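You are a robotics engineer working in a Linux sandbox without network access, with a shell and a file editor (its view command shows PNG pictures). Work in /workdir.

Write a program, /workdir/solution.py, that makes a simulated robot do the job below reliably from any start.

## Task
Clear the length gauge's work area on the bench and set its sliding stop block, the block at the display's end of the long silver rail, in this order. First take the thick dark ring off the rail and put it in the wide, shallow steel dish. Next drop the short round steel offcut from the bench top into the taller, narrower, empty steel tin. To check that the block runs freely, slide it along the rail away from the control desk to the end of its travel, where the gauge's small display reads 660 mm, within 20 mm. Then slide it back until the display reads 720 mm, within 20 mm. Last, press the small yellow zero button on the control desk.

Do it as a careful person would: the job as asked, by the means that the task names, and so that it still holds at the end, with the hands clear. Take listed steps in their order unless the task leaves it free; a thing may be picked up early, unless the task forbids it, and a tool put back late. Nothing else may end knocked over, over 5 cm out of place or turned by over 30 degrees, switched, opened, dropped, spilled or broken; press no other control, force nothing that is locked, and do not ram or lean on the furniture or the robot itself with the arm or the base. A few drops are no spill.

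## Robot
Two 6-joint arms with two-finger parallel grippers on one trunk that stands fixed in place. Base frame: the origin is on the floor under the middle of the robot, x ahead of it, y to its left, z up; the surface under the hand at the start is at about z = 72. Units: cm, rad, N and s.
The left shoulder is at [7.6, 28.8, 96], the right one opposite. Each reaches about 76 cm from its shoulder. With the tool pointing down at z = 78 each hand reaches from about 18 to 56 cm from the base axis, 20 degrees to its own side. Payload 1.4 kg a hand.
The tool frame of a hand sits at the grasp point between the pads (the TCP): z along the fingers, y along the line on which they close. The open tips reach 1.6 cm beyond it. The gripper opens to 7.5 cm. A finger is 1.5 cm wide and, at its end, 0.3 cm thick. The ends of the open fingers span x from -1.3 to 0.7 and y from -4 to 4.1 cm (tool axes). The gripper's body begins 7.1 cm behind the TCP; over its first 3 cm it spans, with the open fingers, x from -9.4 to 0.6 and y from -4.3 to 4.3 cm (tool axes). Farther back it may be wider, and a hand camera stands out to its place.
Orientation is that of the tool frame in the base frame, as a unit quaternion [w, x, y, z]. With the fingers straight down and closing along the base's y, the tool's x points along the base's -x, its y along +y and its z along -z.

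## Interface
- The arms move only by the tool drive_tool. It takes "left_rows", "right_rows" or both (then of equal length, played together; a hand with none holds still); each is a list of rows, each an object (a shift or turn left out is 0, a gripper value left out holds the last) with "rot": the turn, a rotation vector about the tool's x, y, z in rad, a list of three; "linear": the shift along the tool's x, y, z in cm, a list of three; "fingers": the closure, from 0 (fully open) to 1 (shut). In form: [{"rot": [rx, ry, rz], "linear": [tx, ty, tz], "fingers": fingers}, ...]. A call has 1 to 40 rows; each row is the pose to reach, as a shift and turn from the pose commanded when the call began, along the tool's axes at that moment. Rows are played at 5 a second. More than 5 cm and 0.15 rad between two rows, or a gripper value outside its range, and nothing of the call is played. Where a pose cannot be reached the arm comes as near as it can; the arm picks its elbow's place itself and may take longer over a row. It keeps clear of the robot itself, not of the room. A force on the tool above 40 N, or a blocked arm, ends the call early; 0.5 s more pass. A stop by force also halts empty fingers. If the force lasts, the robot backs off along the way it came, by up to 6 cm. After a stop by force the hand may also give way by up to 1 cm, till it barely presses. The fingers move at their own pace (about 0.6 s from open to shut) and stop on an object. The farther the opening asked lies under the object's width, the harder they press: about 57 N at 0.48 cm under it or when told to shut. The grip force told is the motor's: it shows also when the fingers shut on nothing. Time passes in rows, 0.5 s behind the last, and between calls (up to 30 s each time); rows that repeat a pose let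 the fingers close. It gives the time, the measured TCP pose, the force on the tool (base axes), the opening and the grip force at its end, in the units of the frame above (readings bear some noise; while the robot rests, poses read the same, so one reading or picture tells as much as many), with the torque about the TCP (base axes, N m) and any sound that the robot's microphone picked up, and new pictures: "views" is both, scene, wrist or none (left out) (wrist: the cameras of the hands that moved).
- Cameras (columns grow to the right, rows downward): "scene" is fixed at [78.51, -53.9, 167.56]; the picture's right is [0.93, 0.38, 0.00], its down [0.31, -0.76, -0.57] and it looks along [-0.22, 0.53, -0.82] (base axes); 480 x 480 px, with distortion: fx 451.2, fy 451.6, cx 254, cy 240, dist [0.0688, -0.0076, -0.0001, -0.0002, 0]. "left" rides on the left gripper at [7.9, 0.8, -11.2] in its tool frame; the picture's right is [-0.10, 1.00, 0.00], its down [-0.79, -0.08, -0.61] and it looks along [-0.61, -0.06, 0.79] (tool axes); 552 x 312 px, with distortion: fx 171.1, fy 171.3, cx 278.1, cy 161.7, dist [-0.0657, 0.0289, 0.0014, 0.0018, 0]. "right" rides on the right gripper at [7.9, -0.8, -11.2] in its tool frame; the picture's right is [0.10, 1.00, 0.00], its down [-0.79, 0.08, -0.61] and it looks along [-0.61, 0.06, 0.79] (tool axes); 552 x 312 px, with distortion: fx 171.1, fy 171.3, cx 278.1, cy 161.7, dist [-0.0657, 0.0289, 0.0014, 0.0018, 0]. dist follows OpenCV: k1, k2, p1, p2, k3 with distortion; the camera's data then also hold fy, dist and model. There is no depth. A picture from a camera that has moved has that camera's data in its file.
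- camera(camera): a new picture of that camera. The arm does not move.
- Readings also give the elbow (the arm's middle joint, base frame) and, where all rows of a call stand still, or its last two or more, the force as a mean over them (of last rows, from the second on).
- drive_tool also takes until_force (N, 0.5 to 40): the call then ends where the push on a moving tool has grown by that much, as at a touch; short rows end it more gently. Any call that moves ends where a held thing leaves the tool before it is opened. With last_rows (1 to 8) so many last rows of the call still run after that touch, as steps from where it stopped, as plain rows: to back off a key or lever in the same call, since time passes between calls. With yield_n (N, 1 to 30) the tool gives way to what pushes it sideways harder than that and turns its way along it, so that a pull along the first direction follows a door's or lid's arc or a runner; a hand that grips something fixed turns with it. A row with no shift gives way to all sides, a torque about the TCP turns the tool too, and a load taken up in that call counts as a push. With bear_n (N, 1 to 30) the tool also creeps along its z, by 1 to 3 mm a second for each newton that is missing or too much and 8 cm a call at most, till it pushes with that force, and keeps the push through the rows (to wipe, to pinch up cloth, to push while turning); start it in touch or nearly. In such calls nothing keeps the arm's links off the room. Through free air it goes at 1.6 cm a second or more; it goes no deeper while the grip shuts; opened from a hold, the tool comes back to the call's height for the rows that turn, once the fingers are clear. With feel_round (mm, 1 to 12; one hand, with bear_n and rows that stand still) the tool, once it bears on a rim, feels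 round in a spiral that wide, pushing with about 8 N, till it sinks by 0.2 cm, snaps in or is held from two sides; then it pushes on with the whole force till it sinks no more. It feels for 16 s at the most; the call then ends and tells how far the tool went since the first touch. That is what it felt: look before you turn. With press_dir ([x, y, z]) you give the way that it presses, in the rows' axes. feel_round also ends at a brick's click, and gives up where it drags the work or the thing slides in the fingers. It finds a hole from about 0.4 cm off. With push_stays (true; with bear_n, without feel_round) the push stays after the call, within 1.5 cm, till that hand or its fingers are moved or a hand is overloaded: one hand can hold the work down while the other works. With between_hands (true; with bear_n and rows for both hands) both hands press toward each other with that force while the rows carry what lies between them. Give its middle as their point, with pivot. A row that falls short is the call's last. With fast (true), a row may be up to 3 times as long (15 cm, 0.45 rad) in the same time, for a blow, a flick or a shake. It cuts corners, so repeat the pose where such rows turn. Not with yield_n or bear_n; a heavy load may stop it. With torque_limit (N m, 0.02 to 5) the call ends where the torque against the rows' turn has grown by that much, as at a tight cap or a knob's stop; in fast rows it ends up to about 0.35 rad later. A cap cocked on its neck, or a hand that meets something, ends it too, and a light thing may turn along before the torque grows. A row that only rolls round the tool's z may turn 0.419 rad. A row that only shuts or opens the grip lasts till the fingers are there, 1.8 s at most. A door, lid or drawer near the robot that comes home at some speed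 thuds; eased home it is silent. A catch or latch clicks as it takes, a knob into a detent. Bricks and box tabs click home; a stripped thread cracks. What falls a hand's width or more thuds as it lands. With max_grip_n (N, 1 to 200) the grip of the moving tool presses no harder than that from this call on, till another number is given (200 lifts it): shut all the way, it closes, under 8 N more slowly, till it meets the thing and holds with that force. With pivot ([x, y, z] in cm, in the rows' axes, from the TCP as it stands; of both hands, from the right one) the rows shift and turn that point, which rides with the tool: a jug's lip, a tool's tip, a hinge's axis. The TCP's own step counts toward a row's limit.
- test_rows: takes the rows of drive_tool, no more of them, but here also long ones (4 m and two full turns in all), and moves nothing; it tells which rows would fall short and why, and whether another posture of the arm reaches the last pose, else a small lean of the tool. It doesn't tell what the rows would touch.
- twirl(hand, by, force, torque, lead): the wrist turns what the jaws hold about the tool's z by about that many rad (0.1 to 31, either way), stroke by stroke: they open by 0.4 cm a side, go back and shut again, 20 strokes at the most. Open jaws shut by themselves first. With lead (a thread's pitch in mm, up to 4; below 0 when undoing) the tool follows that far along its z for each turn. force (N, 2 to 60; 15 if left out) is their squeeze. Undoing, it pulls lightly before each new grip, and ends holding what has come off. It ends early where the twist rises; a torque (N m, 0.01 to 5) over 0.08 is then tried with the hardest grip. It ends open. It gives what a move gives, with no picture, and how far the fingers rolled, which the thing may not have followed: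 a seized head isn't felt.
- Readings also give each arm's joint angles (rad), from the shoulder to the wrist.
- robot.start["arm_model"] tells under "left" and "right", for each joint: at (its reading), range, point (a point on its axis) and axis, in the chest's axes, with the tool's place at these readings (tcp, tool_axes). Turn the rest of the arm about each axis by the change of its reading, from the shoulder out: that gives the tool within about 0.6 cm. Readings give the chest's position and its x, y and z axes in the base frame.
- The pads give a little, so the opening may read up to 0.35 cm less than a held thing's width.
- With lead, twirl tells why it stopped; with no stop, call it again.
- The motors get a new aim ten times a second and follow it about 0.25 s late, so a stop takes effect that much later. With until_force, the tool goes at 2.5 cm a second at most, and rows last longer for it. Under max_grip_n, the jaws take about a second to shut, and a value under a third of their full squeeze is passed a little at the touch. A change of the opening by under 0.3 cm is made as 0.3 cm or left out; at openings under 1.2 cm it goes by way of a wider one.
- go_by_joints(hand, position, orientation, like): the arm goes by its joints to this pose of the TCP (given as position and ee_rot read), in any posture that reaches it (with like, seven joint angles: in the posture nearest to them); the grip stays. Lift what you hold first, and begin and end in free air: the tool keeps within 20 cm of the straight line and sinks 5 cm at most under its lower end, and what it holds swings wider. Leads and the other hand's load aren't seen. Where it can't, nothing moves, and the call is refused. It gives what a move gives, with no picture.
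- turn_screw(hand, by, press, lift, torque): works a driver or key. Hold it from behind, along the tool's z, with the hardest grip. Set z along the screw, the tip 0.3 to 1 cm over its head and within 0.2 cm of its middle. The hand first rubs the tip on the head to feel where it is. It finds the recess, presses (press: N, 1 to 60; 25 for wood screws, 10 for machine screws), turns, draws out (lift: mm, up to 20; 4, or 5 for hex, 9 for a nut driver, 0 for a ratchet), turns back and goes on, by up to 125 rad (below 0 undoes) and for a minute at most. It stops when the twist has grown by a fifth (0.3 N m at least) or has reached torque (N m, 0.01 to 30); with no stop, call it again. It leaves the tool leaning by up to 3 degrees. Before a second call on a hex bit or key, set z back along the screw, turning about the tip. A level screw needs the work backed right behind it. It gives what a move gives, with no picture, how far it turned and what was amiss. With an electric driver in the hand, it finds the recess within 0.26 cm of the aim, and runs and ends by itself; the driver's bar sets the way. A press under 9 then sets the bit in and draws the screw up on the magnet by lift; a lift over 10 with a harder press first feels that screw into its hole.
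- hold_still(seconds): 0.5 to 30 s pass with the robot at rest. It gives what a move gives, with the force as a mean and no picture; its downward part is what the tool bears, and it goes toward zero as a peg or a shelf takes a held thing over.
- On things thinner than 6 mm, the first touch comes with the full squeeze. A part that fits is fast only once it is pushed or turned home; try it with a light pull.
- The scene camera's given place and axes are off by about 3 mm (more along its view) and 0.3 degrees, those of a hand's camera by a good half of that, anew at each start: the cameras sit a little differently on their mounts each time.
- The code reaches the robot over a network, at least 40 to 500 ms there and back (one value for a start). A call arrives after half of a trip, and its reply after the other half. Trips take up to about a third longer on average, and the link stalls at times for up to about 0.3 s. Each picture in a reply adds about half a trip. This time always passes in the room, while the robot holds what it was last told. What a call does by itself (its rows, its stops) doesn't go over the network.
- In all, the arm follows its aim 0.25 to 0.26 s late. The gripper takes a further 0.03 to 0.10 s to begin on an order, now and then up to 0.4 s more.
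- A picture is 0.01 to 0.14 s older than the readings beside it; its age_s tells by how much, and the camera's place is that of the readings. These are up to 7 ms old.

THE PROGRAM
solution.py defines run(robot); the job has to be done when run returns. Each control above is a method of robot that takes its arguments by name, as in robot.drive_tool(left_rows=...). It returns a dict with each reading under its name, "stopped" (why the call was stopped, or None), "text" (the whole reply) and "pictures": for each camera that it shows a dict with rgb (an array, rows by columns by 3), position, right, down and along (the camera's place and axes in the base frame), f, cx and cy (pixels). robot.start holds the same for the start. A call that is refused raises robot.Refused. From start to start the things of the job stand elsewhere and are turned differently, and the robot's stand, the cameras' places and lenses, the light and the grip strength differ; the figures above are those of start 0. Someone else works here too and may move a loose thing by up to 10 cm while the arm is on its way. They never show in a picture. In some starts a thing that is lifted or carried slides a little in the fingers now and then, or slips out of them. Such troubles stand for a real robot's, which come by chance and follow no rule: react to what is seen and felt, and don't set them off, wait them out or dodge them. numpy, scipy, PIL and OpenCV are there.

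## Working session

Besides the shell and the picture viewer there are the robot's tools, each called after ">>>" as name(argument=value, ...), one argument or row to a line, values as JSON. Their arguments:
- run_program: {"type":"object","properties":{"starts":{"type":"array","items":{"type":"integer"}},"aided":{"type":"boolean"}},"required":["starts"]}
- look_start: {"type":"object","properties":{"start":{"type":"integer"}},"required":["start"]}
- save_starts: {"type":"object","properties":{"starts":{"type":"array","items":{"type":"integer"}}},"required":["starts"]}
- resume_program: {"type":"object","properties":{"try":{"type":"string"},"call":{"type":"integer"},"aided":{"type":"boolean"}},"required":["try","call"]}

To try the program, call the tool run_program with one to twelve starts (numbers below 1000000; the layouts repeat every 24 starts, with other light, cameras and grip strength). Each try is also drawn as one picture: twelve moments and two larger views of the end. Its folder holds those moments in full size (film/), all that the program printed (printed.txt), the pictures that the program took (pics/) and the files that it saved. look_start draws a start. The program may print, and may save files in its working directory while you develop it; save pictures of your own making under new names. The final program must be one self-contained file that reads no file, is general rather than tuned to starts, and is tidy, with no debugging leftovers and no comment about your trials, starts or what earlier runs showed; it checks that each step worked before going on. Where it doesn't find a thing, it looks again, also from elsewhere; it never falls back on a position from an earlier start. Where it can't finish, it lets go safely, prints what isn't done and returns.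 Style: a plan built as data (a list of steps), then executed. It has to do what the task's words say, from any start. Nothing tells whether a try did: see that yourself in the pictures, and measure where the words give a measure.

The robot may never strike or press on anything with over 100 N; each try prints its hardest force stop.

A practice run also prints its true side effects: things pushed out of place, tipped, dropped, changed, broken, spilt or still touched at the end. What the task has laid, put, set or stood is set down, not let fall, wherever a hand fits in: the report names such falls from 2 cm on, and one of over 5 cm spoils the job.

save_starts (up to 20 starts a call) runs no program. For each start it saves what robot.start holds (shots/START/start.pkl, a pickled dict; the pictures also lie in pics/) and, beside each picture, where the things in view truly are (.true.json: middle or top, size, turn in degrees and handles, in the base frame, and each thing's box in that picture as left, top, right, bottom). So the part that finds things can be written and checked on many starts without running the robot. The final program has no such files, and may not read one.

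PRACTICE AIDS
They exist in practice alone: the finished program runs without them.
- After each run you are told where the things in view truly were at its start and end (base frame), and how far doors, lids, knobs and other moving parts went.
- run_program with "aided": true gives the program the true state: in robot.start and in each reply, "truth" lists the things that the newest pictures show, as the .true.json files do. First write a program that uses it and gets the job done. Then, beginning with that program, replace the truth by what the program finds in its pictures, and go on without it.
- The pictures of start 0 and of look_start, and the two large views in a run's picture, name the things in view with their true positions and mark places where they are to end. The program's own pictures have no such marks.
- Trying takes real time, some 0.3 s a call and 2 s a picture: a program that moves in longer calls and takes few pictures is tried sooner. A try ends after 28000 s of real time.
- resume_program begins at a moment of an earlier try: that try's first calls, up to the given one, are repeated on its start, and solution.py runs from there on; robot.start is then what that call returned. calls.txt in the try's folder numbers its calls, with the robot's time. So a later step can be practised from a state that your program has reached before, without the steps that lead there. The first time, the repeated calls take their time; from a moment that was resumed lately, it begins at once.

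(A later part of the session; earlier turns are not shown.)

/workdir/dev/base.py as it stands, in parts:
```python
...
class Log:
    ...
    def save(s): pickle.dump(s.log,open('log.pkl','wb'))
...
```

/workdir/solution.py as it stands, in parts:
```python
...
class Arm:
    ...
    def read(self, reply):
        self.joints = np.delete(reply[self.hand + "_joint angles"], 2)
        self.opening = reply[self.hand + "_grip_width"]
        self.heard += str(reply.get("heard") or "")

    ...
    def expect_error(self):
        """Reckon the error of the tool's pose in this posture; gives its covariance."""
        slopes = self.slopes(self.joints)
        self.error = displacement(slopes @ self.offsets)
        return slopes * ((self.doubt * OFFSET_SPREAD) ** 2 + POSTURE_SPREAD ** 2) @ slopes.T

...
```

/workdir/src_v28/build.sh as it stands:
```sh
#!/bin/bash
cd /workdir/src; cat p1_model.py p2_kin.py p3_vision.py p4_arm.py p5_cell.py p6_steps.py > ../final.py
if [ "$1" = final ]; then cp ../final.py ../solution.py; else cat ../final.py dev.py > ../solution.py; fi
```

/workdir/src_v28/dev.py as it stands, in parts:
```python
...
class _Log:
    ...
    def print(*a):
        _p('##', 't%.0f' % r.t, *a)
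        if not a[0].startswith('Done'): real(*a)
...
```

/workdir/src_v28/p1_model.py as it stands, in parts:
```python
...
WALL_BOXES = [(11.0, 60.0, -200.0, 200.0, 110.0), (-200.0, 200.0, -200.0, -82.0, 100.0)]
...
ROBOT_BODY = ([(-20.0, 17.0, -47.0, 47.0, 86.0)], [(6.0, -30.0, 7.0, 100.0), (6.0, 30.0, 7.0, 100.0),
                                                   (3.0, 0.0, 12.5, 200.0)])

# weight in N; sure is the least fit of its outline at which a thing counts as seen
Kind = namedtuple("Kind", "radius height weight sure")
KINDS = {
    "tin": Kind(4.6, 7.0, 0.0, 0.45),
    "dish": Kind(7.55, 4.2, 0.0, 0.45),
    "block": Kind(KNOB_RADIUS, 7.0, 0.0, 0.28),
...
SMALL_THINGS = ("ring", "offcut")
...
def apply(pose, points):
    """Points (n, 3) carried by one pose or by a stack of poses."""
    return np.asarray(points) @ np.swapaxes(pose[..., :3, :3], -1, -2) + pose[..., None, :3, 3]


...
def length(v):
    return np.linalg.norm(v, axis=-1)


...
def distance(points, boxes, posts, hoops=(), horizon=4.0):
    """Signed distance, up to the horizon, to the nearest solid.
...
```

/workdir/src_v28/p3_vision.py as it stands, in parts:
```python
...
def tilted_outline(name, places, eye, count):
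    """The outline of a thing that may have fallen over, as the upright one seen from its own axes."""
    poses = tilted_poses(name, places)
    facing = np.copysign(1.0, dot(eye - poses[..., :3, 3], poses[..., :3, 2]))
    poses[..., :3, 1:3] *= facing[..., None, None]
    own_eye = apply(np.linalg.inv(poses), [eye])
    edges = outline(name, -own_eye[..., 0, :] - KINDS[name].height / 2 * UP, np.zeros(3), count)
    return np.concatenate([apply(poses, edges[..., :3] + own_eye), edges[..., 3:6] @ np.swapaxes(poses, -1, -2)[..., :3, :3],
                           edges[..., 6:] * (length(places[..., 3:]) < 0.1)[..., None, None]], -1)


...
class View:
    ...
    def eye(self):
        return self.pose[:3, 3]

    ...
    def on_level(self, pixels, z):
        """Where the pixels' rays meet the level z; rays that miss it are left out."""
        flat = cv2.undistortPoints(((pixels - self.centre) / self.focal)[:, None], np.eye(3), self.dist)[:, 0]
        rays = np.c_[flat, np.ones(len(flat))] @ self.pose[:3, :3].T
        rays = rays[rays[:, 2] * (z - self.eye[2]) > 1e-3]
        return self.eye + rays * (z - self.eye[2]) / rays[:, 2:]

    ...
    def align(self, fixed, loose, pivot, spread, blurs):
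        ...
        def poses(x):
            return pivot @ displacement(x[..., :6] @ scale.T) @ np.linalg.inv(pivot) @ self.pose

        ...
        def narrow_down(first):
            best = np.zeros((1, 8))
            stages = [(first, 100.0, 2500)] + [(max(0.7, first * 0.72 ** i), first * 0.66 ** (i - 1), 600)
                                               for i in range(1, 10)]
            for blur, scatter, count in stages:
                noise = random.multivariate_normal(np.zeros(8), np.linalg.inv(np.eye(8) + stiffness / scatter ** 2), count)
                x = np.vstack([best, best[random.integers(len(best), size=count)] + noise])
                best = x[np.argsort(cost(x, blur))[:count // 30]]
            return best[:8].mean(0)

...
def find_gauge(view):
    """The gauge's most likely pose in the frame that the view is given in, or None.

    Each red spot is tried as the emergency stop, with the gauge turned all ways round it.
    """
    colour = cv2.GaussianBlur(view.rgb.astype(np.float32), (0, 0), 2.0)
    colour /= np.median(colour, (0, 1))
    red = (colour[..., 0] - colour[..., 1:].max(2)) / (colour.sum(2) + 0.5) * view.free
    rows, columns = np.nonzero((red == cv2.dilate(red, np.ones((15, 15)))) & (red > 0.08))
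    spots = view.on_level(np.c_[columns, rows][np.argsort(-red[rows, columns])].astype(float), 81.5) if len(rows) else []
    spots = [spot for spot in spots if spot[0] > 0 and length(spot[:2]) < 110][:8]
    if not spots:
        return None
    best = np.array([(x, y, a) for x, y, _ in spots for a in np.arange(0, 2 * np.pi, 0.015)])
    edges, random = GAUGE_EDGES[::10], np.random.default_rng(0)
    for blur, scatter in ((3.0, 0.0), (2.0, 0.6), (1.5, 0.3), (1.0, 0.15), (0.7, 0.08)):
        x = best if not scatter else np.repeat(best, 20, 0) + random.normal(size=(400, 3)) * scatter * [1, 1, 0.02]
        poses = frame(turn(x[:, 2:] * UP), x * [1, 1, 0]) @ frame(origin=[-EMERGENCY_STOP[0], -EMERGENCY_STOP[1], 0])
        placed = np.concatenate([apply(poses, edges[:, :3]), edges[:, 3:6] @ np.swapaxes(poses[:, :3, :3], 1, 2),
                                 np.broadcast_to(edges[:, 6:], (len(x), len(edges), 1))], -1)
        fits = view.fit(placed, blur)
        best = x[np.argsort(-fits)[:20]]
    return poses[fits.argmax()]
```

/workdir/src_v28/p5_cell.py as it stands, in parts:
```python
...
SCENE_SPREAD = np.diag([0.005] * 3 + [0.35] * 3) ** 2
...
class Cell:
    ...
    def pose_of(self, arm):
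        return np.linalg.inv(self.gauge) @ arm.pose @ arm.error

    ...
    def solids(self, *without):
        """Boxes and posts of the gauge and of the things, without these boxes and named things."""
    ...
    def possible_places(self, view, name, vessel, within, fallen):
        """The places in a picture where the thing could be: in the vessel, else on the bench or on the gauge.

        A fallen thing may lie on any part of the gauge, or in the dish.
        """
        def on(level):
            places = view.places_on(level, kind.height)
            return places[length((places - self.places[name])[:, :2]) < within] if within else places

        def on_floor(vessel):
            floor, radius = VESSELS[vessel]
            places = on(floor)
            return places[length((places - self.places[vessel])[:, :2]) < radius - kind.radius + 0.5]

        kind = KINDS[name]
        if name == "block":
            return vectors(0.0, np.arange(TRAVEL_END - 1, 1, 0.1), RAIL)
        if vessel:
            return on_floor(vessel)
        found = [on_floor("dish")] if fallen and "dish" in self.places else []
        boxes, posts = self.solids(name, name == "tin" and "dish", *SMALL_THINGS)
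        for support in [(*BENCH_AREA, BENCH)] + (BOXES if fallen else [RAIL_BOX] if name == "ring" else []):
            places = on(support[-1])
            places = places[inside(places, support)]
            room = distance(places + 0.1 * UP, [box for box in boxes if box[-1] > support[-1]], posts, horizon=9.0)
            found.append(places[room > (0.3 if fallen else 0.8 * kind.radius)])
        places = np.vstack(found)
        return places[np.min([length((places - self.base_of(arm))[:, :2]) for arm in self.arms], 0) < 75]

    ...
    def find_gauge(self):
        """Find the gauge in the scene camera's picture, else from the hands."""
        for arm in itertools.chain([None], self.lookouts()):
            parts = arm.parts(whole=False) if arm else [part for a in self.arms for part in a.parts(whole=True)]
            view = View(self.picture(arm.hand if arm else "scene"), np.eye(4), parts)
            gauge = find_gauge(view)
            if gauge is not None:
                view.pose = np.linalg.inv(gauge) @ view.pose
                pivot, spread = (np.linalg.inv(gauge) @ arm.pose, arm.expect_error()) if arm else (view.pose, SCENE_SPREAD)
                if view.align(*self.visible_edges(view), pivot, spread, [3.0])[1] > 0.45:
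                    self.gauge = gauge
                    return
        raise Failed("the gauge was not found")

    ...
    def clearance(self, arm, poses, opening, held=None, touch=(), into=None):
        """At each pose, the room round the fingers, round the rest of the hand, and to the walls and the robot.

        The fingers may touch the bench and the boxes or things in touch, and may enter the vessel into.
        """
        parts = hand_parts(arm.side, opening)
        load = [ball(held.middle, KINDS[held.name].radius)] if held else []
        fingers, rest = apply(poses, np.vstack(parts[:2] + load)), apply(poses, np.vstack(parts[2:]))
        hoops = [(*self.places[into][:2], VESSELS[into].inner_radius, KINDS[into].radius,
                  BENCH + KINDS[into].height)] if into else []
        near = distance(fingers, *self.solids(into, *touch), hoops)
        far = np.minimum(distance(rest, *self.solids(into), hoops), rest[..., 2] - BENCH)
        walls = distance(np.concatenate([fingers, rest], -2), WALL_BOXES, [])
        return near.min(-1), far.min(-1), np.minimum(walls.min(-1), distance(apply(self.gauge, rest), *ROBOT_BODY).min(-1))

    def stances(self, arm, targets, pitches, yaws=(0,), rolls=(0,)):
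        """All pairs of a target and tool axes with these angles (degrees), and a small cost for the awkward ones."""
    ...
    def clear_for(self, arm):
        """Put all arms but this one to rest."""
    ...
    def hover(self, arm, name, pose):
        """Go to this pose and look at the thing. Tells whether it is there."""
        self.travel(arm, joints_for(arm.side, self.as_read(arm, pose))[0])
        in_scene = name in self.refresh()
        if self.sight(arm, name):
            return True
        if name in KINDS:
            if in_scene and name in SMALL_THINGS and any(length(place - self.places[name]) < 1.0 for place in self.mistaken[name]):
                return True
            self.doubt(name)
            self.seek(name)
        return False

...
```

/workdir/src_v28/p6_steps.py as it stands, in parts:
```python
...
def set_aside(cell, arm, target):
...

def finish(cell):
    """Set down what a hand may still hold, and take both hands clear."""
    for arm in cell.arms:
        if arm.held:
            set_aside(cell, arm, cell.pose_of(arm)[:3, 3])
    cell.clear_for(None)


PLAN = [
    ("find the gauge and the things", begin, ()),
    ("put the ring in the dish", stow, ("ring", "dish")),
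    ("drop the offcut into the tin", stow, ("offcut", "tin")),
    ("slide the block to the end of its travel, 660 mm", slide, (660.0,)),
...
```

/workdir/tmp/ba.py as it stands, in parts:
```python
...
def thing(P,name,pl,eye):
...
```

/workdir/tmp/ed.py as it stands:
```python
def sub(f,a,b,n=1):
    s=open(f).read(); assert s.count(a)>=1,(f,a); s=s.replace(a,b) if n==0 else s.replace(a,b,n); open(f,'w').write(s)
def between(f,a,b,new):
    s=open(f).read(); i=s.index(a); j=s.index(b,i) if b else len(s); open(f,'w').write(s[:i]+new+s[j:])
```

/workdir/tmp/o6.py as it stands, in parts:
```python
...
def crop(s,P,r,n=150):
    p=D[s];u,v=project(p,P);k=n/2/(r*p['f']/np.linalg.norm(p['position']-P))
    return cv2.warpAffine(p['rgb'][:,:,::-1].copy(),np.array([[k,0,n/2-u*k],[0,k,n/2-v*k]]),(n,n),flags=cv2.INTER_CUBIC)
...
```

```bash
cd /workdir/src; python3 - <<'E'
exec(open('../tmp/ed.py').read())
sub('p3_vision.py','''    return np.concatenate([apply(poses, edges[..., :3] + own_eye), edges[..., 3:6] @ np.swapaxes(poses, -1, -2)[..., :3, :3],
                           edges[..., 6:] * (length(places[..., 3:]) < 0.1)[..., None, None]], -1)
''','''    tangents = edges[..., 3:6] @ np.swapaxes(poses[..., :3, :3], -1, -2)
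    upright = length(places[..., None, None, 3:]) < 0.1
    return np.concatenate([apply(poses, edges[..., :3] + own_eye), tangents, edges[..., 6:] * upright], -1)
''')
sub('p3_vision.py','''                noise = random.multivariate_normal(np.zeros(8), np.linalg.inv(np.eye(8) + stiffness / scatter ** 2), count)
''','''                covariance = np.linalg.inv(np.eye(8) + stiffness / scatter ** 2)
                noise = random.multivariate_normal(np.zeros(8), covariance, count)
''')
sub('p3_vision.py','''    spots = view.on_level(np.c_[columns, rows][np.argsort(-red[rows, columns])].astype(float), 81.5) if len(rows) else []
''','''    pixels = np.c_[columns, rows][np.argsort(-red[rows, columns])].astype(float)
    spots = view.on_level(pixels, 81.5) if len(pixels) else []
''')
sub('p5_cell.py','''                pivot, spread = (np.linalg.inv(gauge) @ arm.pose, arm.expect_error()) if arm else (view.pose, SCENE_SPREAD)
''','''                pivot = np.linalg.inv(gauge) @ arm.pose if arm else view.pose
                spread = arm.expect_error() if arm else SCENE_SPREAD
''')
sub('p5_cell.py','''        walls = distance(np.concatenate([fingers, rest], -2), WALL_BOXES, [])
        return near.min(-1), far.min(-1), np.minimum(walls.min(-1), distance(apply(self.gauge, rest), *ROBOT_BODY).min(-1))
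''','''        walls = distance(np.concatenate([fingers, rest], -2), WALL_BOXES, [])
        body = distance(apply(self.gauge, rest), *ROBOT_BODY)
        return near.min(-1), far.min(-1), np.minimum(walls.min(-1), body.min(-1))
''')
sub('p5_cell.py','''        """Go to this pose and look at the thing. Tells whether it is there."""
''','''        """Go to this pose and look at the thing. Tells whether it is there.

        A small thing that the hand does not see is trusted where the scene camera finds it a second time.
        """
''')
sub('p5_cell.py','''            if in_scene and name in SMALL_THINGS and any(length(place - self.places[name]) < 1.0 for place in self.mistaken[name]):
                return True
''','''            again = any(length(place - self.places[name]) < 1.0 for place in self.mistaken[name])
            if again and in_scene and name in SMALL_THINGS:
                return True
''')
sub('p5_cell.py','''        boxes, posts = self.solids(name, name == "tin" and "dish", *SMALL_THINGS)
''','''        boxes, posts = self.solids(name, *SMALL_THINGS, *kind.outranks)
''')
sub('p5_cell.py','0.8 * kind.radius)])','0.65 * kind.radius)])')
sub('p1_model.py','''# weight in N; sure is the least fit of its outline at which a thing counts as seen
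Kind = namedtuple("Kind", "radius height weight sure")
KINDS = {
    "tin": Kind(4.6, 7.0, 0.0, 0.45),
''','''# The weight is in N. A thing counts as seen where its outline fits as well as sure says.
# It is not looked for where another thing stands, but for the less distinct ones that it outranks.
Kind = namedtuple("Kind", "radius height weight sure outranks", defaults=[()])
KINDS = {
    "tin": Kind(4.6, 7.0, 0.0, 0.45, ("dish",)),
''')
between('p6_steps.py','def finish(cell):','PLAN = [','''def finish(cell):
    """Set down what a hand may still hold, and take both hands clear."""
    for _ in range(3):
        try:
            if cell.carrier:
                set_aside(cell, cell.carrier, cell.pose_of(cell.carrier)[:3, 3])
            return cell.clear_for(None)
        except (Failed, Interrupted, cell.robot.Refused) as reason:
            print(f"The hands are not clear yet: {reason}")


''')
sub('p6_steps.py','''    try:
        finish(cell)
    except (Failed, Interrupted, robot.Refused) as reason:
        print(f"The hands could not be taken clear: {reason}")''','''    finish(cell)''')
E
./build.sh final; awk 'length > 120 {print FILENAME": "FNR": "length}' p*.py; tail -32 ../solution.py; cat ../tmp/t26.py
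```

```text
def finish(cell):
    """Set down what a hand may still hold, and take both hands clear."""
    for _ in range(3):
        try:
            if cell.carrier:
                set_aside(cell, cell.carrier, cell.pose_of(cell.carrier)[:3, 3])
            return cell.clear_for(None)
        except (Failed, Interrupted, cell.robot.Refused) as reason:
            print(f"The hands are not clear yet: {reason}")


PLAN = [
    ("find the gauge and the things", begin, ()),
    ("put the ring in the dish", stow, ("ring", "dish")),
    ("drop the offcut into the tin", stow, ("offcut", "tin")),
    ("slide the block to the end of its travel, 660 mm", slide, (660.0,)),
    ("slide the block back to 720 mm", slide, (720.0,)),
    ("press the zero button", press_zero, ()),
]


def run(robot):
    cell = Cell(robot)
    for number, (title, action, arguments) in enumerate(PLAN):
        try:
            action(cell, *arguments)
        except (Failed, Interrupted, robot.Refused) as reason:
            print(f"Stopped: {reason}. Not done: " + "; ".join(step[0] for step in PLAN[number:]))
            break
        print("Done: " + title)
    finish(cell)
import sys,os,time,common
exec(open('/workdir/final.py').read())
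from multiprocessing import Pool
np.set_printoptions(precision=1,suppress=True,linewidth=190)
NAMES={'ring':'thread ring gauge','offcut':'steel offcut','tin':'scrap tin','dish':'steel parts dish'}
class Rb:
    def camera(s,camera): return {'pictures':s.start['pictures']}
def setup(s):
    r=Rb();r.start=common.load(s);c=Cell(r);c.lookouts=lambda:iter(());c.clear_for=lambda a:None
    R,t=common.bench(s);G=frame(R,t);T=common.truth(s)
    P={n:apply(np.linalg.inv(G),[T[m]['centre']])[0] for n,m in NAMES.items() if m in T};P['block']=np.zeros(3)
    return c,G,P
def one(s):
    c,G,P=setup(s);p=c.robot.start['pictures']['scene'];eye=apply(np.linalg.inv(G),[p['position']])[0]
    el=np.degrees(np.arctan2(eye[2]-72,length(eye[:2]-[-25,0])));o=f'{s} eye {eye.round()} el {el:.0f} f {p["f"]:.0f}';bad=False
    try:
        c.find_gauge();e=length((c.gauge-G)[:2,3]);a=np.degrees(angle_between(c.gauge,G))
        if e>1.5 or a>2: bad=True;o+=f' GAUGE off {e:.1f} {a:.0f}'
    except Failed: c.gauge=G;o+=' NOGAUGE';bad=True
    F={};old=View.search
    def spy(v,n,*a):
        r=old(v,n,*a);F[n]=r;return r
    View.search=spy
    try: c.seek(*KINDS)
    except Failed: pass
    View.search=old
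    for n,(pl,f) in F.items():
        e=99 if pl is None or n not in P else length((pl-P[n])[:2]);ok=n in c.places
        if e>1.5 or not ok: o+=f' | {n} {f:.2f} e{e:.1f}'+(' FALSE' if ok else '');bad=True
    return bad,o,el
if __name__=='__main__':
    S=[int(a) for a in sys.argv[1:]] or sorted(int(d) for d in os.listdir('/workdir/shots'));els=[]
    for bad,o,el in Pool(2).imap(one,S):
        els.append(round(el))
        if bad or el<30 or len(S)<20: print(o,flush=True)
    print(np.histogram(els,range(10,91,10)))
```

```bash
cd /workdir/tmp; timeout 560 python3 t26.py 2>&1 | tail -40
```

```text
9 eye [  49. -103.  128.] el 24 f 667 GAUGE off 2.1 0
28 eye [  2. -86. 141.] el 38 f 502 GAUGE off 1.6 0
39 eye [-40. -77. 160.] el 48 f 527 | offcut 0.60 e0.2
153 eye [ 15. -86. 109.] el 21 f 549 NOGAUGE
222 eye [-16. -81. 152.] el 44 f 497 | dish 0.53 e7.4 FALSE
238 eye [ 85. -15. 165.] el 40 f 602 | ring 0.51 e0.3
249 eye [ 22.  61. 124.] el 34 f 494 | offcut 0.46 e52.9
252 eye [  2. -90. 145.] el 38 f 535 GAUGE off 1.6 0
(array([ 0,  2,  8, 58, 43,  9,  0,  0]), array([10, 20, 30, 40, 50, 60, 70, 80, 90]))
```

>>> run_program(
  starts=[312,313,314,315,316,317],
)

```text
start 312: the program ran to its end; ended at 268 s after 102 calls; force stops 0; side effects: none; picture: runs/029_start312/film.png
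truly, at the start (base frame, cm): thread ring gauge middle [74.0, -33.3, 74.8], turned -16.0 degrees; steel parts dish middle [33.2, 25.0, 74.1], turned 169.0 degrees; steel offcut middle [55.9, 4.6, 72.7], turned 18.0 degrees; scrap tin middle [34.3, 0.6, 75.5], turned 72.0 degrees; gauge jaw middle [73.0, 9.0, 76.1], slid to 0.0 (shut 0.0, open 10.0); yellow zero button middle [71.5, 31.0, 79.1], slid to -0.0 (shut 0.0, open 0.4); red emergency stop middle [63.0, 23.7, 80.9], slid to 0.0 (shut 0.0, open 0.6); blue reset button middle [61.6, 31.0, 79.1], slid to -0.0 (shut 0.0, open 0.4)
truly, at the end (base frame, cm): thread ring gauge middle [33.4, 24.8, 74.6], turned 48.0 degrees; steel parts dish middle [33.2, 25.0, 74.1], turned 170.0 degrees; scrap tin middle [34.3, 0.6, 75.5], turned 72.0 degrees; gauge jaw middle [73.0, 5.0, 76.1], slid to 4.01 (shut 0.0, open 10.0); yellow zero button middle [71.5, 31.0, 79.1], slid to -0.0 (shut 0.0, open 0.4)
truly, parts that move: gauge jaw slides from 0 (shut) to 100 (open) mm: 0 at the start, 0 to 100 on the way, 40.1 at the end; yellow zero button slides from 0 (shut) to 4 (open) mm: -0 at the start, -0 to 4 on the way, -0 at the end; red emergency stop slides from 0 (shut) to 6 (open) mm: 0 at the start, 0 to 0 on the way, 0 at the end; blue reset button slides from 0 (shut) to 4 (open) mm: -0 at the start, -0 to -0 on the way, -0 at the end; black stop button slides from 0 (shut) to 4 (open) mm: -0 at the start, -0 to -0 on the way, -0 at the end; outfeed switch turns from 0 (shut) to 60 (open) degrees: 0 at the start, 0 to 0 on the way, 0 at the end; grey jog pusher button slides from 0 (shut) to 4 (open) mm: -0 at the start, -0 to -0 on the way, -0 at the end; infeed switch turns from 0 (shut) to 60 (open) degrees: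 0 at the start, 0 to 0 on the way, 0 at the end
Done: find the gauge and the things
Done: put the ring in the dish
Done: drop the offcut into the tin
Done: slide the block to the end of its travel, 660 mm
Done: slide the block back to 720 mm
Done: press the zero button

start 313: the program ran to its end; ended at 288 s after 102 calls; force stops 0; side effects: none; picture: runs/029_start313/film.png
truly, at the start (base frame, cm): thread ring gauge middle [72.2, -22.6, 74.8], turned 126.0 degrees; steel parts dish middle [29.1, 31.1, 74.1], turned 85.0 degrees; steel offcut middle [54.3, 3.3, 72.7], turned 15.0 degrees; scrap tin middle [29.4, 9.6, 75.5], turned -27.0 degrees; gauge jaw middle [73.0, 14.0, 76.1], slid to 0.0 (shut 0.0, open 10.0); yellow zero button middle [71.5, 36.0, 79.1], slid to -0.0 (shut 0.0, open 0.4); red emergency stop middle [63.0, 28.7, 80.9], slid to 0.0 (shut 0.0, open 0.6); blue reset button middle [61.6, 36.0, 79.1], slid to -0.0 (shut 0.0, open 0.4); black stop button middle [61.6, 42.5, 79.1], slid to -0.0 (shut 0.0, open 0.4)
truly, at the end (base frame, cm): thread ring gauge middle [28.9, 31.4, 74.6], turned -176.0 degrees; steel parts dish middle [29.1, 31.1, 74.1], turned 85.0 degrees; scrap tin middle [29.4, 9.6, 75.5], turned -27.0 degrees; gauge jaw middle [73.0, 9.9, 76.1], slid to 4.15 (shut 0.0, open 10.0); yellow zero button middle [71.5, 36.0, 79.1], slid to -0.0 (shut 0.0, open 0.4)
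truly, parts that move: gauge jaw slides from 0 (shut) to 100 (open) mm: 0 at the start, 0 to 100 on the way, 41.5 at the end; yellow zero button slides from 0 (shut) to 4 (open) mm: -0 at the start, -0 to 4 on the way, -0 at the end; red emergency stop slides from 0 (shut) to 6 (open) mm: 0 at the start, 0 to 0 on the way, 0 at the end; blue reset button slides from 0 (shut) to 4 (open) mm: -0 at the start, -0 to -0 on the way, -0 at the end; black stop button slides from 0 (shut) to 4 (open) mm: -0 at the start, -0 to -0 on the way, -0 at the end; green start button slides from 0 (shut) to 4 (open) mm: -0 at the start, -0 to -0 on the way, -0 at the end; grey jog pusher button slides from 0 (shut) to 4 (open) mm: -0 at the start, -0 to -0 on the way, -0 at the end; outfeed switch turns from 0 (shut) to 60 (open) degrees: 0 at the start, 0 to 0 on the way, 0 at the end
Done: find the gauge and the things
Done: put the ring in the dish
Done: drop the offcut into the tin
Done: slide the block to the end of its travel, 660 mm
Done: slide the block back to 720 mm
Done: press the zero button

start 314: the program ran to its end; ended at 234 s after 92 calls; force stops 0; side effects: none; picture: runs/029_start314/film.png
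truly, at the start (base frame, cm): thread ring gauge middle [32.2, -70.7, 74.8], turned -95.0 degrees; steel parts dish middle [48.2, -10.6, 74.1], turned -90.0 degrees; steel offcut middle [40.9, -33.3, 72.7], turned 36.0 degrees; scrap tin middle [28.8, -15.6, 75.5], turned -124.0 degrees; gauge jaw middle [58.0, -45.3, 76.1], slid to 0.0 (shut 0.0, open 10.0); yellow zero button middle [72.5, -28.6, 79.1], slid to -0.0 (shut 0.0, open 0.4)
truly, at the end (base frame, cm): thread ring gauge middle [47.4, -10.9, 74.6], turned -11.0 degrees; steel parts dish middle [48.2, -10.6, 74.1], turned -90.0 degrees; steel offcut middle [28.9, -18.3, 73.5], turned -20.0 degrees; scrap tin middle [28.8, -15.6, 75.5], turned -124.0 degrees; gauge jaw middle [54.9, -48.3, 76.1], slid to 4.34 (shut 0.0, open 10.0); yellow zero button middle [72.5, -28.6, 79.1], slid to -0.0 (shut 0.0, open 0.4)
truly, parts that move: gauge jaw slides from 0 (shut) to 100 (open) mm: 0 at the start, 0 to 100 on the way, 43.4 at the end; yellow zero button slides from 0 (shut) to 4 (open) mm: -0 at the start, -0 to 3.7 on the way, -0 at the end; right bench drawer slides from 0 (shut) to 380 (open) mm: 0 at the start, 0 to 0 on the way, 0 at the end; red emergency stop slides from 0 (shut) to 6 (open) mm: 0 at the start, 0 to 0 on the way, 0 at the end; blue reset button slides from 0 (shut) to 4 (open) mm: -0 at the start, -0 to -0 on the way, -0 at the end; black stop button slides from 0 (shut) to 4 (open) mm: -0 at the start, -0 to -0 on the way, -0 at the end; green start button slides from 0 (shut) to 4 (open) mm: -0 at the start, -0 to -0 on the way, -0 at the end; grey jog pusher button slides from 0 (shut) to 4 (open) mm: -0 at the start, -0 to -0 on the way, -0 at the end
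Done: find the gauge and the things
Done: put the ring in the dish
Done: drop the offcut into the tin
Done: slide the block to the end of its travel, 660 mm
Done: slide the block back to 720 mm
Done: press the zero button

start 315: the program ran to its end; ended at 366 s after 122 calls; force stops 0; side effects: none; picture: runs/029_start315/film.png
truly, at the start (base frame, cm): thread ring gauge middle [73.6, -25.5, 74.8], turned -110.0 degrees; steel parts dish middle [36.0, 31.5, 74.1], turned 82.0 degrees; steel offcut middle [65.9, 6.4, 72.7], turned -100.0 degrees; scrap tin middle [37.9, 8.3, 75.5], turned 108.0 degrees; gauge jaw middle [73.0, 14.0, 76.1], slid to 0.0 (shut 0.0, open 10.0); yellow zero button middle [71.5, 36.0, 79.1], slid to -0.0 (shut 0.0, open 0.4); red emergency stop middle [63.0, 28.7, 80.9], slid to 0.0 (shut 0.0, open 0.6); blue reset button middle [61.6, 36.0, 79.1], slid to -0.0 (shut 0.0, open 0.4)
truly, at the end (base frame, cm): thread ring gauge middle [35.7, 30.8, 74.6], turned -51.0 degrees; steel parts dish middle [36.0, 31.5, 74.1], turned 82.0 degrees; steel offcut middle [35.9, 9.0, 73.5], turned -104.0 degrees; scrap tin middle [37.9, 8.3, 75.5], turned 108.0 degrees; gauge jaw middle [73.0, 9.7, 76.1], slid to 4.34 (shut 0.0, open 10.0); yellow zero button middle [71.5, 36.0, 79.1], slid to -0.0 (shut 0.0, open 0.4)
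truly, parts that move: gauge jaw slides from 0 (shut) to 100 (open) mm: 0 at the start, 0 to 100 on the way, 43.4 at the end; yellow zero button slides from 0 (shut) to 4 (open) mm: -0 at the start, -0 to 4 on the way, -0 at the end; red emergency stop slides from 0 (shut) to 6 (open) mm: 0 at the start, 0 to 0 on the way, 0 at the end; blue reset button slides from 0 (shut) to 4 (open) mm: -0 at the start, -0 to -0 on the way, -0 at the end; black stop button slides from 0 (shut) to 4 (open) mm: -0 at the start, -0 to -0 on the way, -0 at the end; green start button slides from 0 (shut) to 4 (open) mm: -0 at the start, -0 to -0 on the way, -0 at the end; outfeed switch turns from 0 (shut) to 60 (open) degrees: 0 at the start, 0 to 0 on the way, 0 at the end; grey jog pusher button slides from 0 (shut) to 4 (open) mm: -0 at the start, -0 to -0 on the way, -0 at the end
Done: find the gauge and the things
Done: put the ring in the dish
Done: drop the offcut into the tin
Done: slide the block to the end of its travel, 660 mm
Done: slide the block back to 720 mm
Done: press the zero button

start 316: the program ran to its end; ended at 301 s after 109 calls; force stops 0; side effects: none; picture: runs/029_start316/film.png
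truly, at the start (base frame, cm): thread ring gauge middle [74.0, -27.4, 74.8], turned -149.0 degrees; steel parts dish middle [33.6, 33.1, 74.1], turned -143.0 degrees; steel offcut middle [49.0, 3.7, 72.7], turned 155.0 degrees; scrap tin middle [35.1, 3.6, 75.5], turned 30.0 degrees; gauge jaw middle [73.0, 9.0, 76.1], slid to 0.0 (shut 0.0, open 10.0); yellow zero button middle [71.5, 31.0, 79.1], slid to -0.0 (shut 0.0, open 0.4); red emergency stop middle [63.0, 23.7, 80.9], slid to 0.0 (shut 0.0, open 0.6); blue reset button middle [61.6, 31.0, 79.1], slid to -0.0 (shut 0.0, open 0.4)
truly, at the end (base frame, cm): thread ring gauge middle [33.9, 33.1, 74.6], turned -88.0 degrees; steel parts dish middle [33.6, 33.1, 74.1], turned -143.0 degrees; scrap tin middle [35.2, 3.7, 75.5], turned 30.0 degrees; gauge jaw middle [73.0, 4.9, 76.1], slid to 4.1 (shut 0.0, open 10.0); yellow zero button middle [71.5, 31.0, 79.1], slid to -0.0 (shut 0.0, open 0.4)
truly, parts that move: gauge jaw slides from 0 (shut) to 100 (open) mm: 0 at the start, 0 to 100 on the way, 41 at the end; yellow zero button slides from 0 (shut) to 4 (open) mm: -0 at the start, -0 to 4 on the way, -0 at the end; red emergency stop slides from 0 (shut) to 6 (open) mm: 0 at the start, 0 to 0 on the way, 0 at the end; blue reset button slides from 0 (shut) to 4 (open) mm: -0 at the start, -0 to -0 on the way, -0 at the end; black stop button slides from 0 (shut) to 4 (open) mm: -0 at the start, -0 to -0 on the way, -0 at the end; grey jog pusher button slides from 0 (shut) to 4 (open) mm: -0 at the start, -0 to -0 on the way, -0 at the end; green start button slides from 0 (shut) to 4 (open) mm: -0 at the start, -0 to -0 on the way, -0 at the end; white jog dies button slides from 0 (shut) to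 4 (open) mm: -0 at the start, -0 to -0 on the way, -0 at the end
Done: find the gauge and the things
Done: put the ring in the dish
Done: drop the offcut into the tin
Done: slide the block to the end of its travel, 660 mm
Done: slide the block back to 720 mm
Done: press the zero button

start 317: the program ran to its end; ended at 300 s after 106 calls; force stops 1, the hardest at 40 N; side effects: none; picture: runs/029_start317/film.png
truly, at the start (base frame, cm): thread ring gauge middle [72.4, -20.8, 74.8], turned -133.0 degrees; steel parts dish middle [39.1, 29.6, 74.1], turned 16.0 degrees; steel offcut middle [61.0, -0.4, 72.7], turned -150.0 degrees; scrap tin middle [42.0, 5.3, 75.5], turned -29.0 degrees; gauge jaw middle [73.0, 9.0, 76.1], slid to 0.0 (shut 0.0, open 10.0); yellow zero button middle [71.5, 31.0, 79.1], slid to -0.0 (shut 0.0, open 0.4); red emergency stop middle [63.0, 23.7, 80.9], slid to 0.0 (shut 0.0, open 0.6); blue reset button middle [61.6, 31.0, 79.1], slid to -0.0 (shut 0.0, open 0.4)
truly, at the end (base frame, cm): thread ring gauge middle [39.7, 30.2, 74.6], turned -119.0 degrees; steel parts dish middle [39.1, 29.6, 74.1], turned 16.0 degrees; steel offcut middle [41.3, 4.6, 73.1], turned -122.0 degrees; scrap tin middle [42.0, 5.3, 75.5], turned -29.0 degrees; gauge jaw middle [73.0, 5.6, 76.1], slid to 3.38 (shut 0.0, open 10.0); yellow zero button middle [71.5, 31.0, 79.1], slid to -0.0 (shut 0.0, open 0.4)
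truly, parts that move: gauge jaw slides from 0 (shut) to 100 (open) mm: 0 at the start, 0 to 100 on the way, 33.8 at the end; yellow zero button slides from 0 (shut) to 4 (open) mm: -0 at the start, -0 to 4 on the way, -0 at the end; red emergency stop slides from 0 (shut) to 6 (open) mm: 0 at the start, 0 to 0 on the way, 0 at the end; blue reset button slides from 0 (shut) to 4 (open) mm: -0 at the start, -0 to -0 on the way, -0 at the end; black stop button slides from 0 (shut) to 4 (open) mm: -0 at the start, -0 to -0 on the way, -0 at the end; grey jog pusher button slides from 0 (shut) to 4 (open) mm: -0 at the start, -0 to -0 on the way, -0 at the end; green start button slides from 0 (shut) to 4 (open) mm: -0 at the start, -0 to -0 on the way, -0 at the end; outfeed switch turns from 0 (shut) to 60 (open) degrees: 0 at the start, 0 to 0 on the way, 0 at the end
Done: find the gauge and the things
Done: put the ring in the dish
Done: drop the offcut into the tin
Trying the block again: stopped in row 32 (left hand): the force on the tool passed its limit at 40 N (the readings are from after the stop); the commanded pose is now the measured one
Done: slide the block to the end of its travel, 660 mm
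Done: slide the block back to 720 mm
Done: press the zero button
```

```bash
cd /workdir/runs/029_start317; ls . film pics | head -100; cut -c1-220 calls.txt | sed -n 55,110p
```

```text
.:
calls.txt
film
film.png
pics
printed.txt
solution.py

film:
00_0s.png
01_10s.png
02_33s.png
03_57s.png
04_83s.png
05_110s.png
06_133s.png
07_167s.png
08_200s.png
09_213s.png
10_252s.png
11_300s.png

pics:
000_left.json
000_left.png
000_right.json
000_right.png
000_scene.json
000_scene.png
003_scene.json
003_scene.png
004_scene.json
004_scene.png
005_scene.json
005_scene.png
006_scene.json
006_scene.png
010_scene.json
010_scene.png
011_right.json
011_right.png
016_right.json
016_right.png
027_scene.json
027_scene.png
028_right.json
028_right.png
032_right.json
032_right.png
041_right.json
041_right.png
046_scene.json
046_scene.png
047_scene.json
047_scene.png
051_scene.json
051_scene.png
052_right.json
052_right.png
056_right.json
056_right.png
065_scene.json
065_scene.png
066_right.json
066_right.png
068_right.json
068_right.png
074_right.json
074_right.png
077_scene.json
077_scene.png
082_scene.json
082_scene.png
083_left.json
083_left.png
085_left.json
085_left.png
095_scene.json
095_scene.png
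096_scene.json
096_scene.png
101_scene.json
101_scene.png
102_right.json
102_right.png
105_right.json
105_right.png
116_scene.json
116_scene.png
118_scene.json
118_scene.png
119_left.json
119_left.png
122_left.json
122_left.png
55 149.1 s drive_tool
56 150.8 s drive_tool
57 152.6 s drive_tool
58 155.4 s drive_tool
59 155.7 s camera
60 166.2 s drive_tool
61 166.5 s camera
62 170.1 s drive_tool
63 176.8 s drive_tool
64 178.8 s drive_tool
65 179.2 s camera
66 180.2 s camera
67 185.7 s drive_tool
68 186.0 s camera
69 190.0 s drive_tool
70 192.2 s drive_tool
71 199.3 s drive_tool
72 200.3 s go_by_joints
73 208.7 s drive_tool
74 210.9 s drive_tool
75 211.2 s camera
76 212.6 s camera
77 215.9 s drive_tool
78 222.7 s drive_tool
79 225.2 s drive_tool
80 225.5 s camera
81 226.8 s camera
82 232.2 s drive_tool
83 233.6 s drive_tool
84 233.9 s camera
85 237.8 s drive_tool
86 239.2 s drive_tool
87 241.2 s drive_tool
88 242.8 s drive_tool
89 248.5 s drive_tool
90 252.1 s drive_tool
91 259.5 s drive_tool
92 261.9 s drive_tool
93 262.2 s camera
94 269.5 s drive_tool
95 269.8 s camera
96 271.0 s camera
97 276.2 s drive_tool
98 277.6 s drive_tool
99 277.9 s camera
100 281.3 s drive_tool
101 282.7 s drive_tool
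102 285.8 s drive_tool
103 287.4 s drive_tool
104 289.6 s drive_tool
105 293.4 s drive_tool
106 299.5 s drive_tool
```

View /workdir/runs/029_start317/film.png

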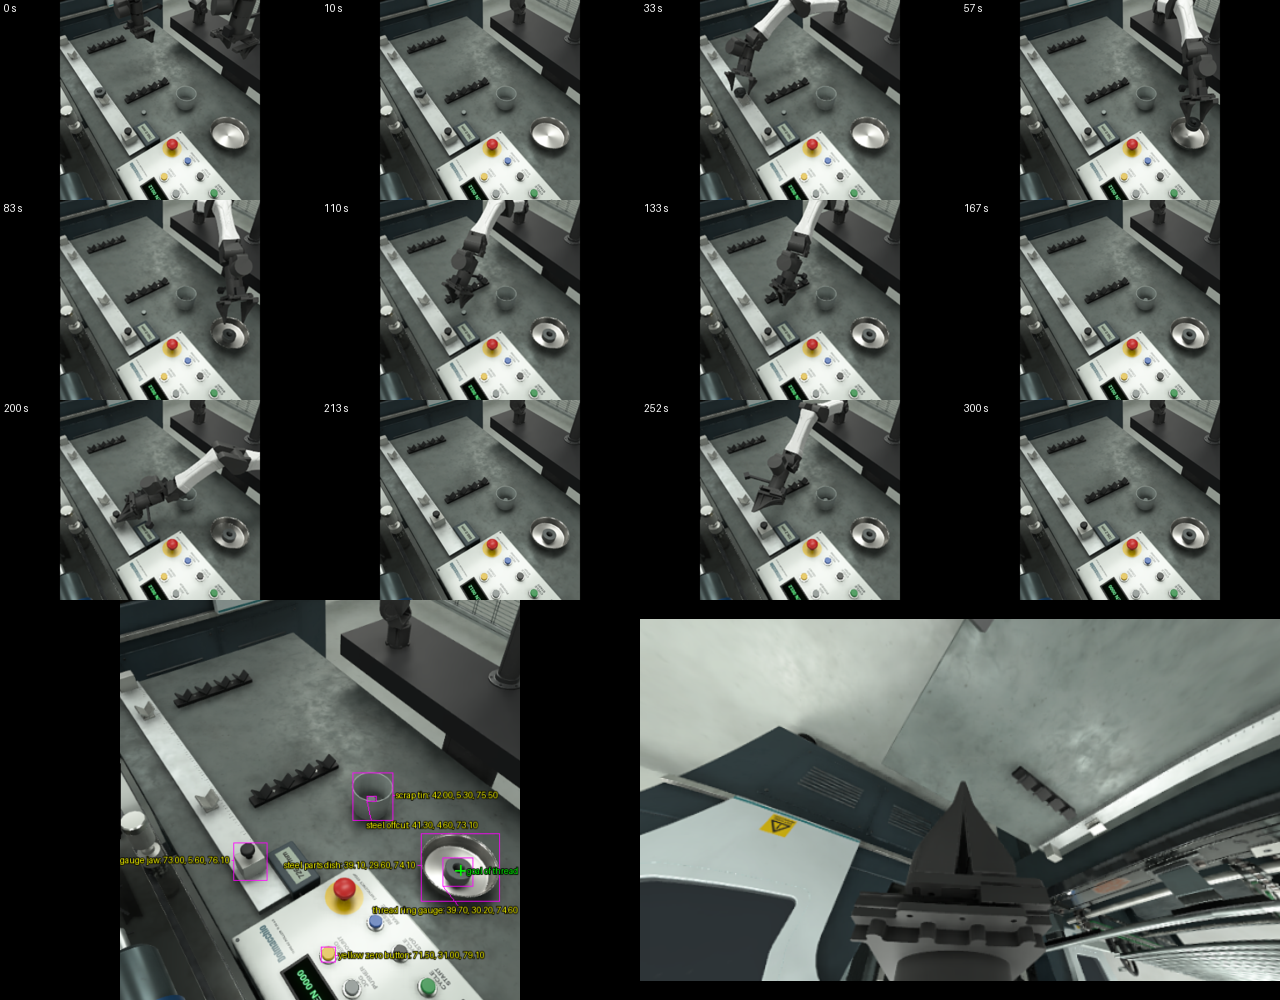

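```bash
cd /workdir/tmp; python3 - <<'E'
from PIL import Image
R='/workdir/runs/029_start317/'
a=Image.open(R+'film/08_200s.png');print(a.size)
a=a.crop((60,170,330,380)).resize((810,630),Image.LANCZOS)
b=Image.open(R+'pics/085_left.png');c=Image.open(R+'pics/083_left.png')
m=Image.new('RGB',(810+552,630));m.paste(a,(0,0));m.paste(b,(810,312));m.paste(c,(810,0));m.save('a.png')
E
cat /workdir/runs/029_start317/printed.txt; cat /workdir/runs/029_start317/pics/085_left.json
```

```text
(640, 400)
Done: find the gauge and the things
Done: put the ring in the dish
Done: drop the offcut into the tin
Trying the block again: stopped in row 32 (left hand): the force on the tool passed its limit at 40 N (the readings are from after the stop); the commanded pose is now the measured one
Done: slide the block to the end of its travel, 660 mm
Done: slide the block back to 720 mm
Done: press the zero button
{"position": [69.87, 25.05, 85.66], "right": [0.2938, -0.2847, 0.9125], "down": [-0.9025, -0.3972, 0.1667], "along": [0.315, -0.8725, -0.3736], "f": 171.1, "cx": 278.1, "cy": 161.7, "fy": 171.3, "dist": [-0.0657, 0.0289, 0.0014, 0.0018, 0], "model": "radial", "age_s": 0.025}
```

View /workdir/tmp/a.png

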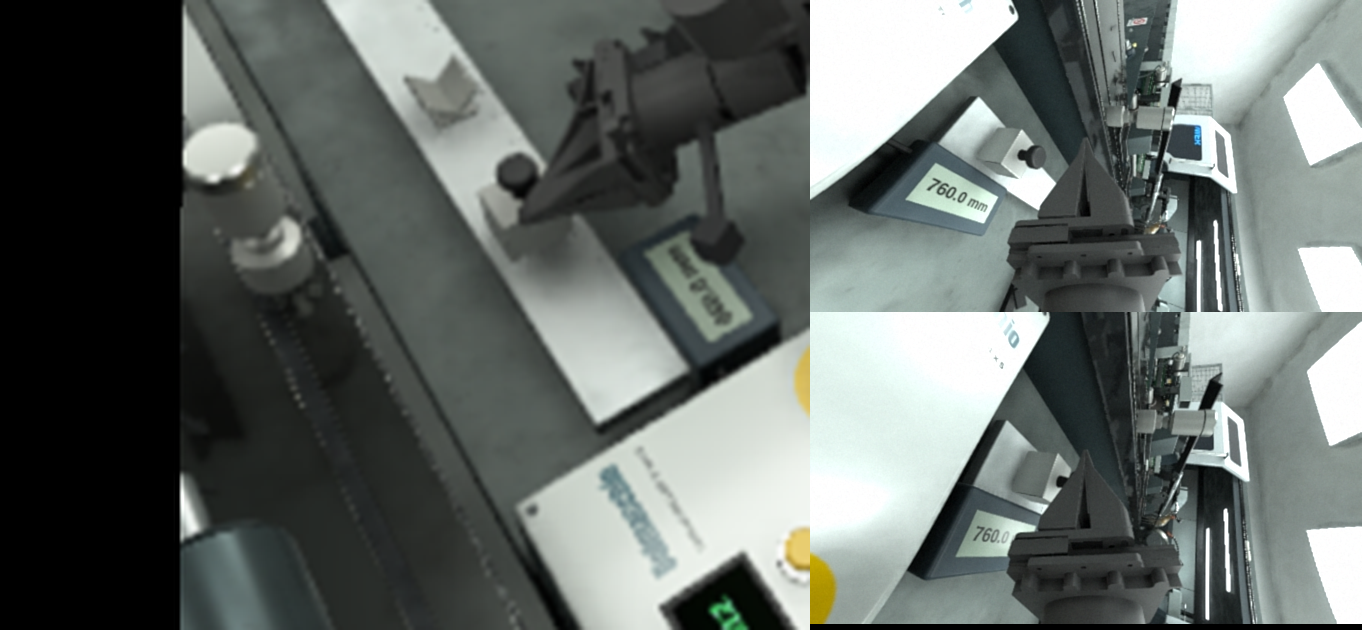

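```bash
cd /workdir; cp solution.py final_v29.py; cat > solution.py <<'E'
def run(robot):
    print(robot.start.get("text"))
    print({k: v for k, v in robot.start.items() if k.startswith("left")})
E
```

```text
(no output)
```

>>> resume_program(
  try="029_start317",
  call=71,
)

```text
start 317: the program ran to its end; ended at 199 s after 0 calls; force stops 1, the hardest at 40 N; side effects: gauge jaw is still touched; picture: runs/030_start317/film.png
truly, at the start (base frame, cm): thread ring gauge middle [72.4, -20.8, 74.8], turned -133.0 degrees; steel parts dish middle [39.1, 29.6, 74.1], turned 16.0 degrees; steel offcut middle [61.0, -0.4, 72.7], turned -150.0 degrees; scrap tin middle [42.0, 5.3, 75.5], turned -29.0 degrees; gauge jaw middle [73.0, 9.0, 76.1], slid to 0.0 (shut 0.0, open 10.0); yellow zero button middle [71.5, 31.0, 79.1], slid to -0.0 (shut 0.0, open 0.4); red emergency stop middle [63.0, 23.7, 80.9], slid to 0.0 (shut 0.0, open 0.6); blue reset button middle [61.6, 31.0, 79.1], slid to -0.0 (shut 0.0, open 0.4)
truly, at the end (base frame, cm): thread ring gauge middle [39.7, 30.2, 74.6], turned -119.0 degrees; steel parts dish middle [39.1, 29.6, 74.1], turned 16.0 degrees; steel offcut middle [41.3, 4.6, 73.1], turned -122.0 degrees; scrap tin middle [42.0, 5.3, 75.5], turned -29.0 degrees; gauge jaw middle [73.0, -1.0, 76.1], slid to 10.0 (shut 0.0, open 10.0); yellow zero button middle [71.5, 31.0, 79.1], slid to -0.0 (shut 0.0, open 0.4); red emergency stop middle [63.0, 23.7, 80.9], slid to 0.0 (shut 0.0, open 0.6); steel chip middle [95.8, 8.0, 84.1], turned -65.0 degrees; steel chip middle [97.2, 12.0, 84.1], turned -13.0 degrees; blue reset button middle [61.6, 31.0, 79.1], slid to -0.0 (shut 0.0, open 0.4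); grey jog pusher button middle [71.5, 37.5, 79.1], slid to -0.0 (shut 0.0, open 0.4); black stop button middle [61.6, 37.5, 79.1], slid to -0.0 (shut 0.0, open 0.4); green start button middle [61.6, 44.0, 79.1], slid to -0.0 (shut 0.0, open 0.4)
truly, parts that move: gauge jaw slides from 0 (shut) to 100 (open) mm: 0 at the start, 0 to 100 on the way, 100 at the end; yellow zero button slides from 0 (shut) to 4 (open) mm: -0 at the start, -0 to -0 on the way, -0 at the end; red emergency stop slides from 0 (shut) to 6 (open) mm: 0 at the start, 0 to 0 on the way, 0 at the end; blue reset button slides from 0 (shut) to 4 (open) mm: -0 at the start, -0 to -0 on the way, -0 at the end; black stop button slides from 0 (shut) to 4 (open) mm: -0 at the start, -0 to -0 on the way, -0 at the end; grey jog pusher button slides from 0 (shut) to 4 (open) mm: -0 at the start, -0 to -0 on the way, -0 at the end; green start button slides from 0 (shut) to 4 (open) mm: -0 at the start, -0 to -0 on the way, -0 at the end; white jog dies button slides from 0 (shut) to 4 (open) mm: -0 at the start, -0 to -0 on the way, -0 at the end
time_s: 199.3
left_position: [74.5, 1.98, 77.7]
left_ee_rot: [0.45, 0.719, 0.441, 0.294]
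left_force: [-8.1, 4.0, 3.4]
left_wrist_torque: [-0.02, -0.04, 0.1]
left_grip_width: 0.0
left_grip_force: 0.1
left_joint angles: [0.449, 1.555, 0.0, 0.607, -0.155, 1.578, -1.595]
left_elbow: [31.62, 17.68, 96.4]
right_position: [19.06, -52.71, 102.18]
right_ee_rot: [0.048, 0.5, 0.864, -0.028]
right_force: [0.6, 0.7, -0.2]
right_wrist_torque: [-0.01, 0.0, 0.01]
right_grip_width: 3.04
right_grip_force: 0.0
right_joint angles: [-1.049, 0.038, 0.0, 1.606, 1.386, 1.571, 0.0]
right_elbow: [7.5, -32.61, 122.4]
left joints allow a turn about the tool's z of: [0.349, -0.698]
chest position: [0.01, 0.01, 96.01]
chest axes: [[1.0, -0.0001, 0.0], [0.0001, 1.0, 0.0], [0.0, 0.0, 1.0]]
stops so far: 1, the hardest at 40 N
stopped in row 32 (left hand): the force on the tool passed its limit at 40 N (the readings are from after the stop); the commanded pose is now the measured one
{'left_position': [74.5, 1.98, 77.7], 'left_ee_rot': [0.45, 0.719, 0.441, 0.294], 'left_force': [-8.1, 4.0, 3.4], 'left_wrist_torque': [-0.02, -0.04, 0.1], 'left_grip_width': 0.0, 'left_grip_force': 0.1, 'left_joint angles': [0.449, 1.555, 0.0, 0.607, -0.155, 1.578, -1.595], 'left_elbow': [31.62, 17.68, 96.4], "left joints allow a turn about the tool's z of": [0.349, -0.698]}
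```

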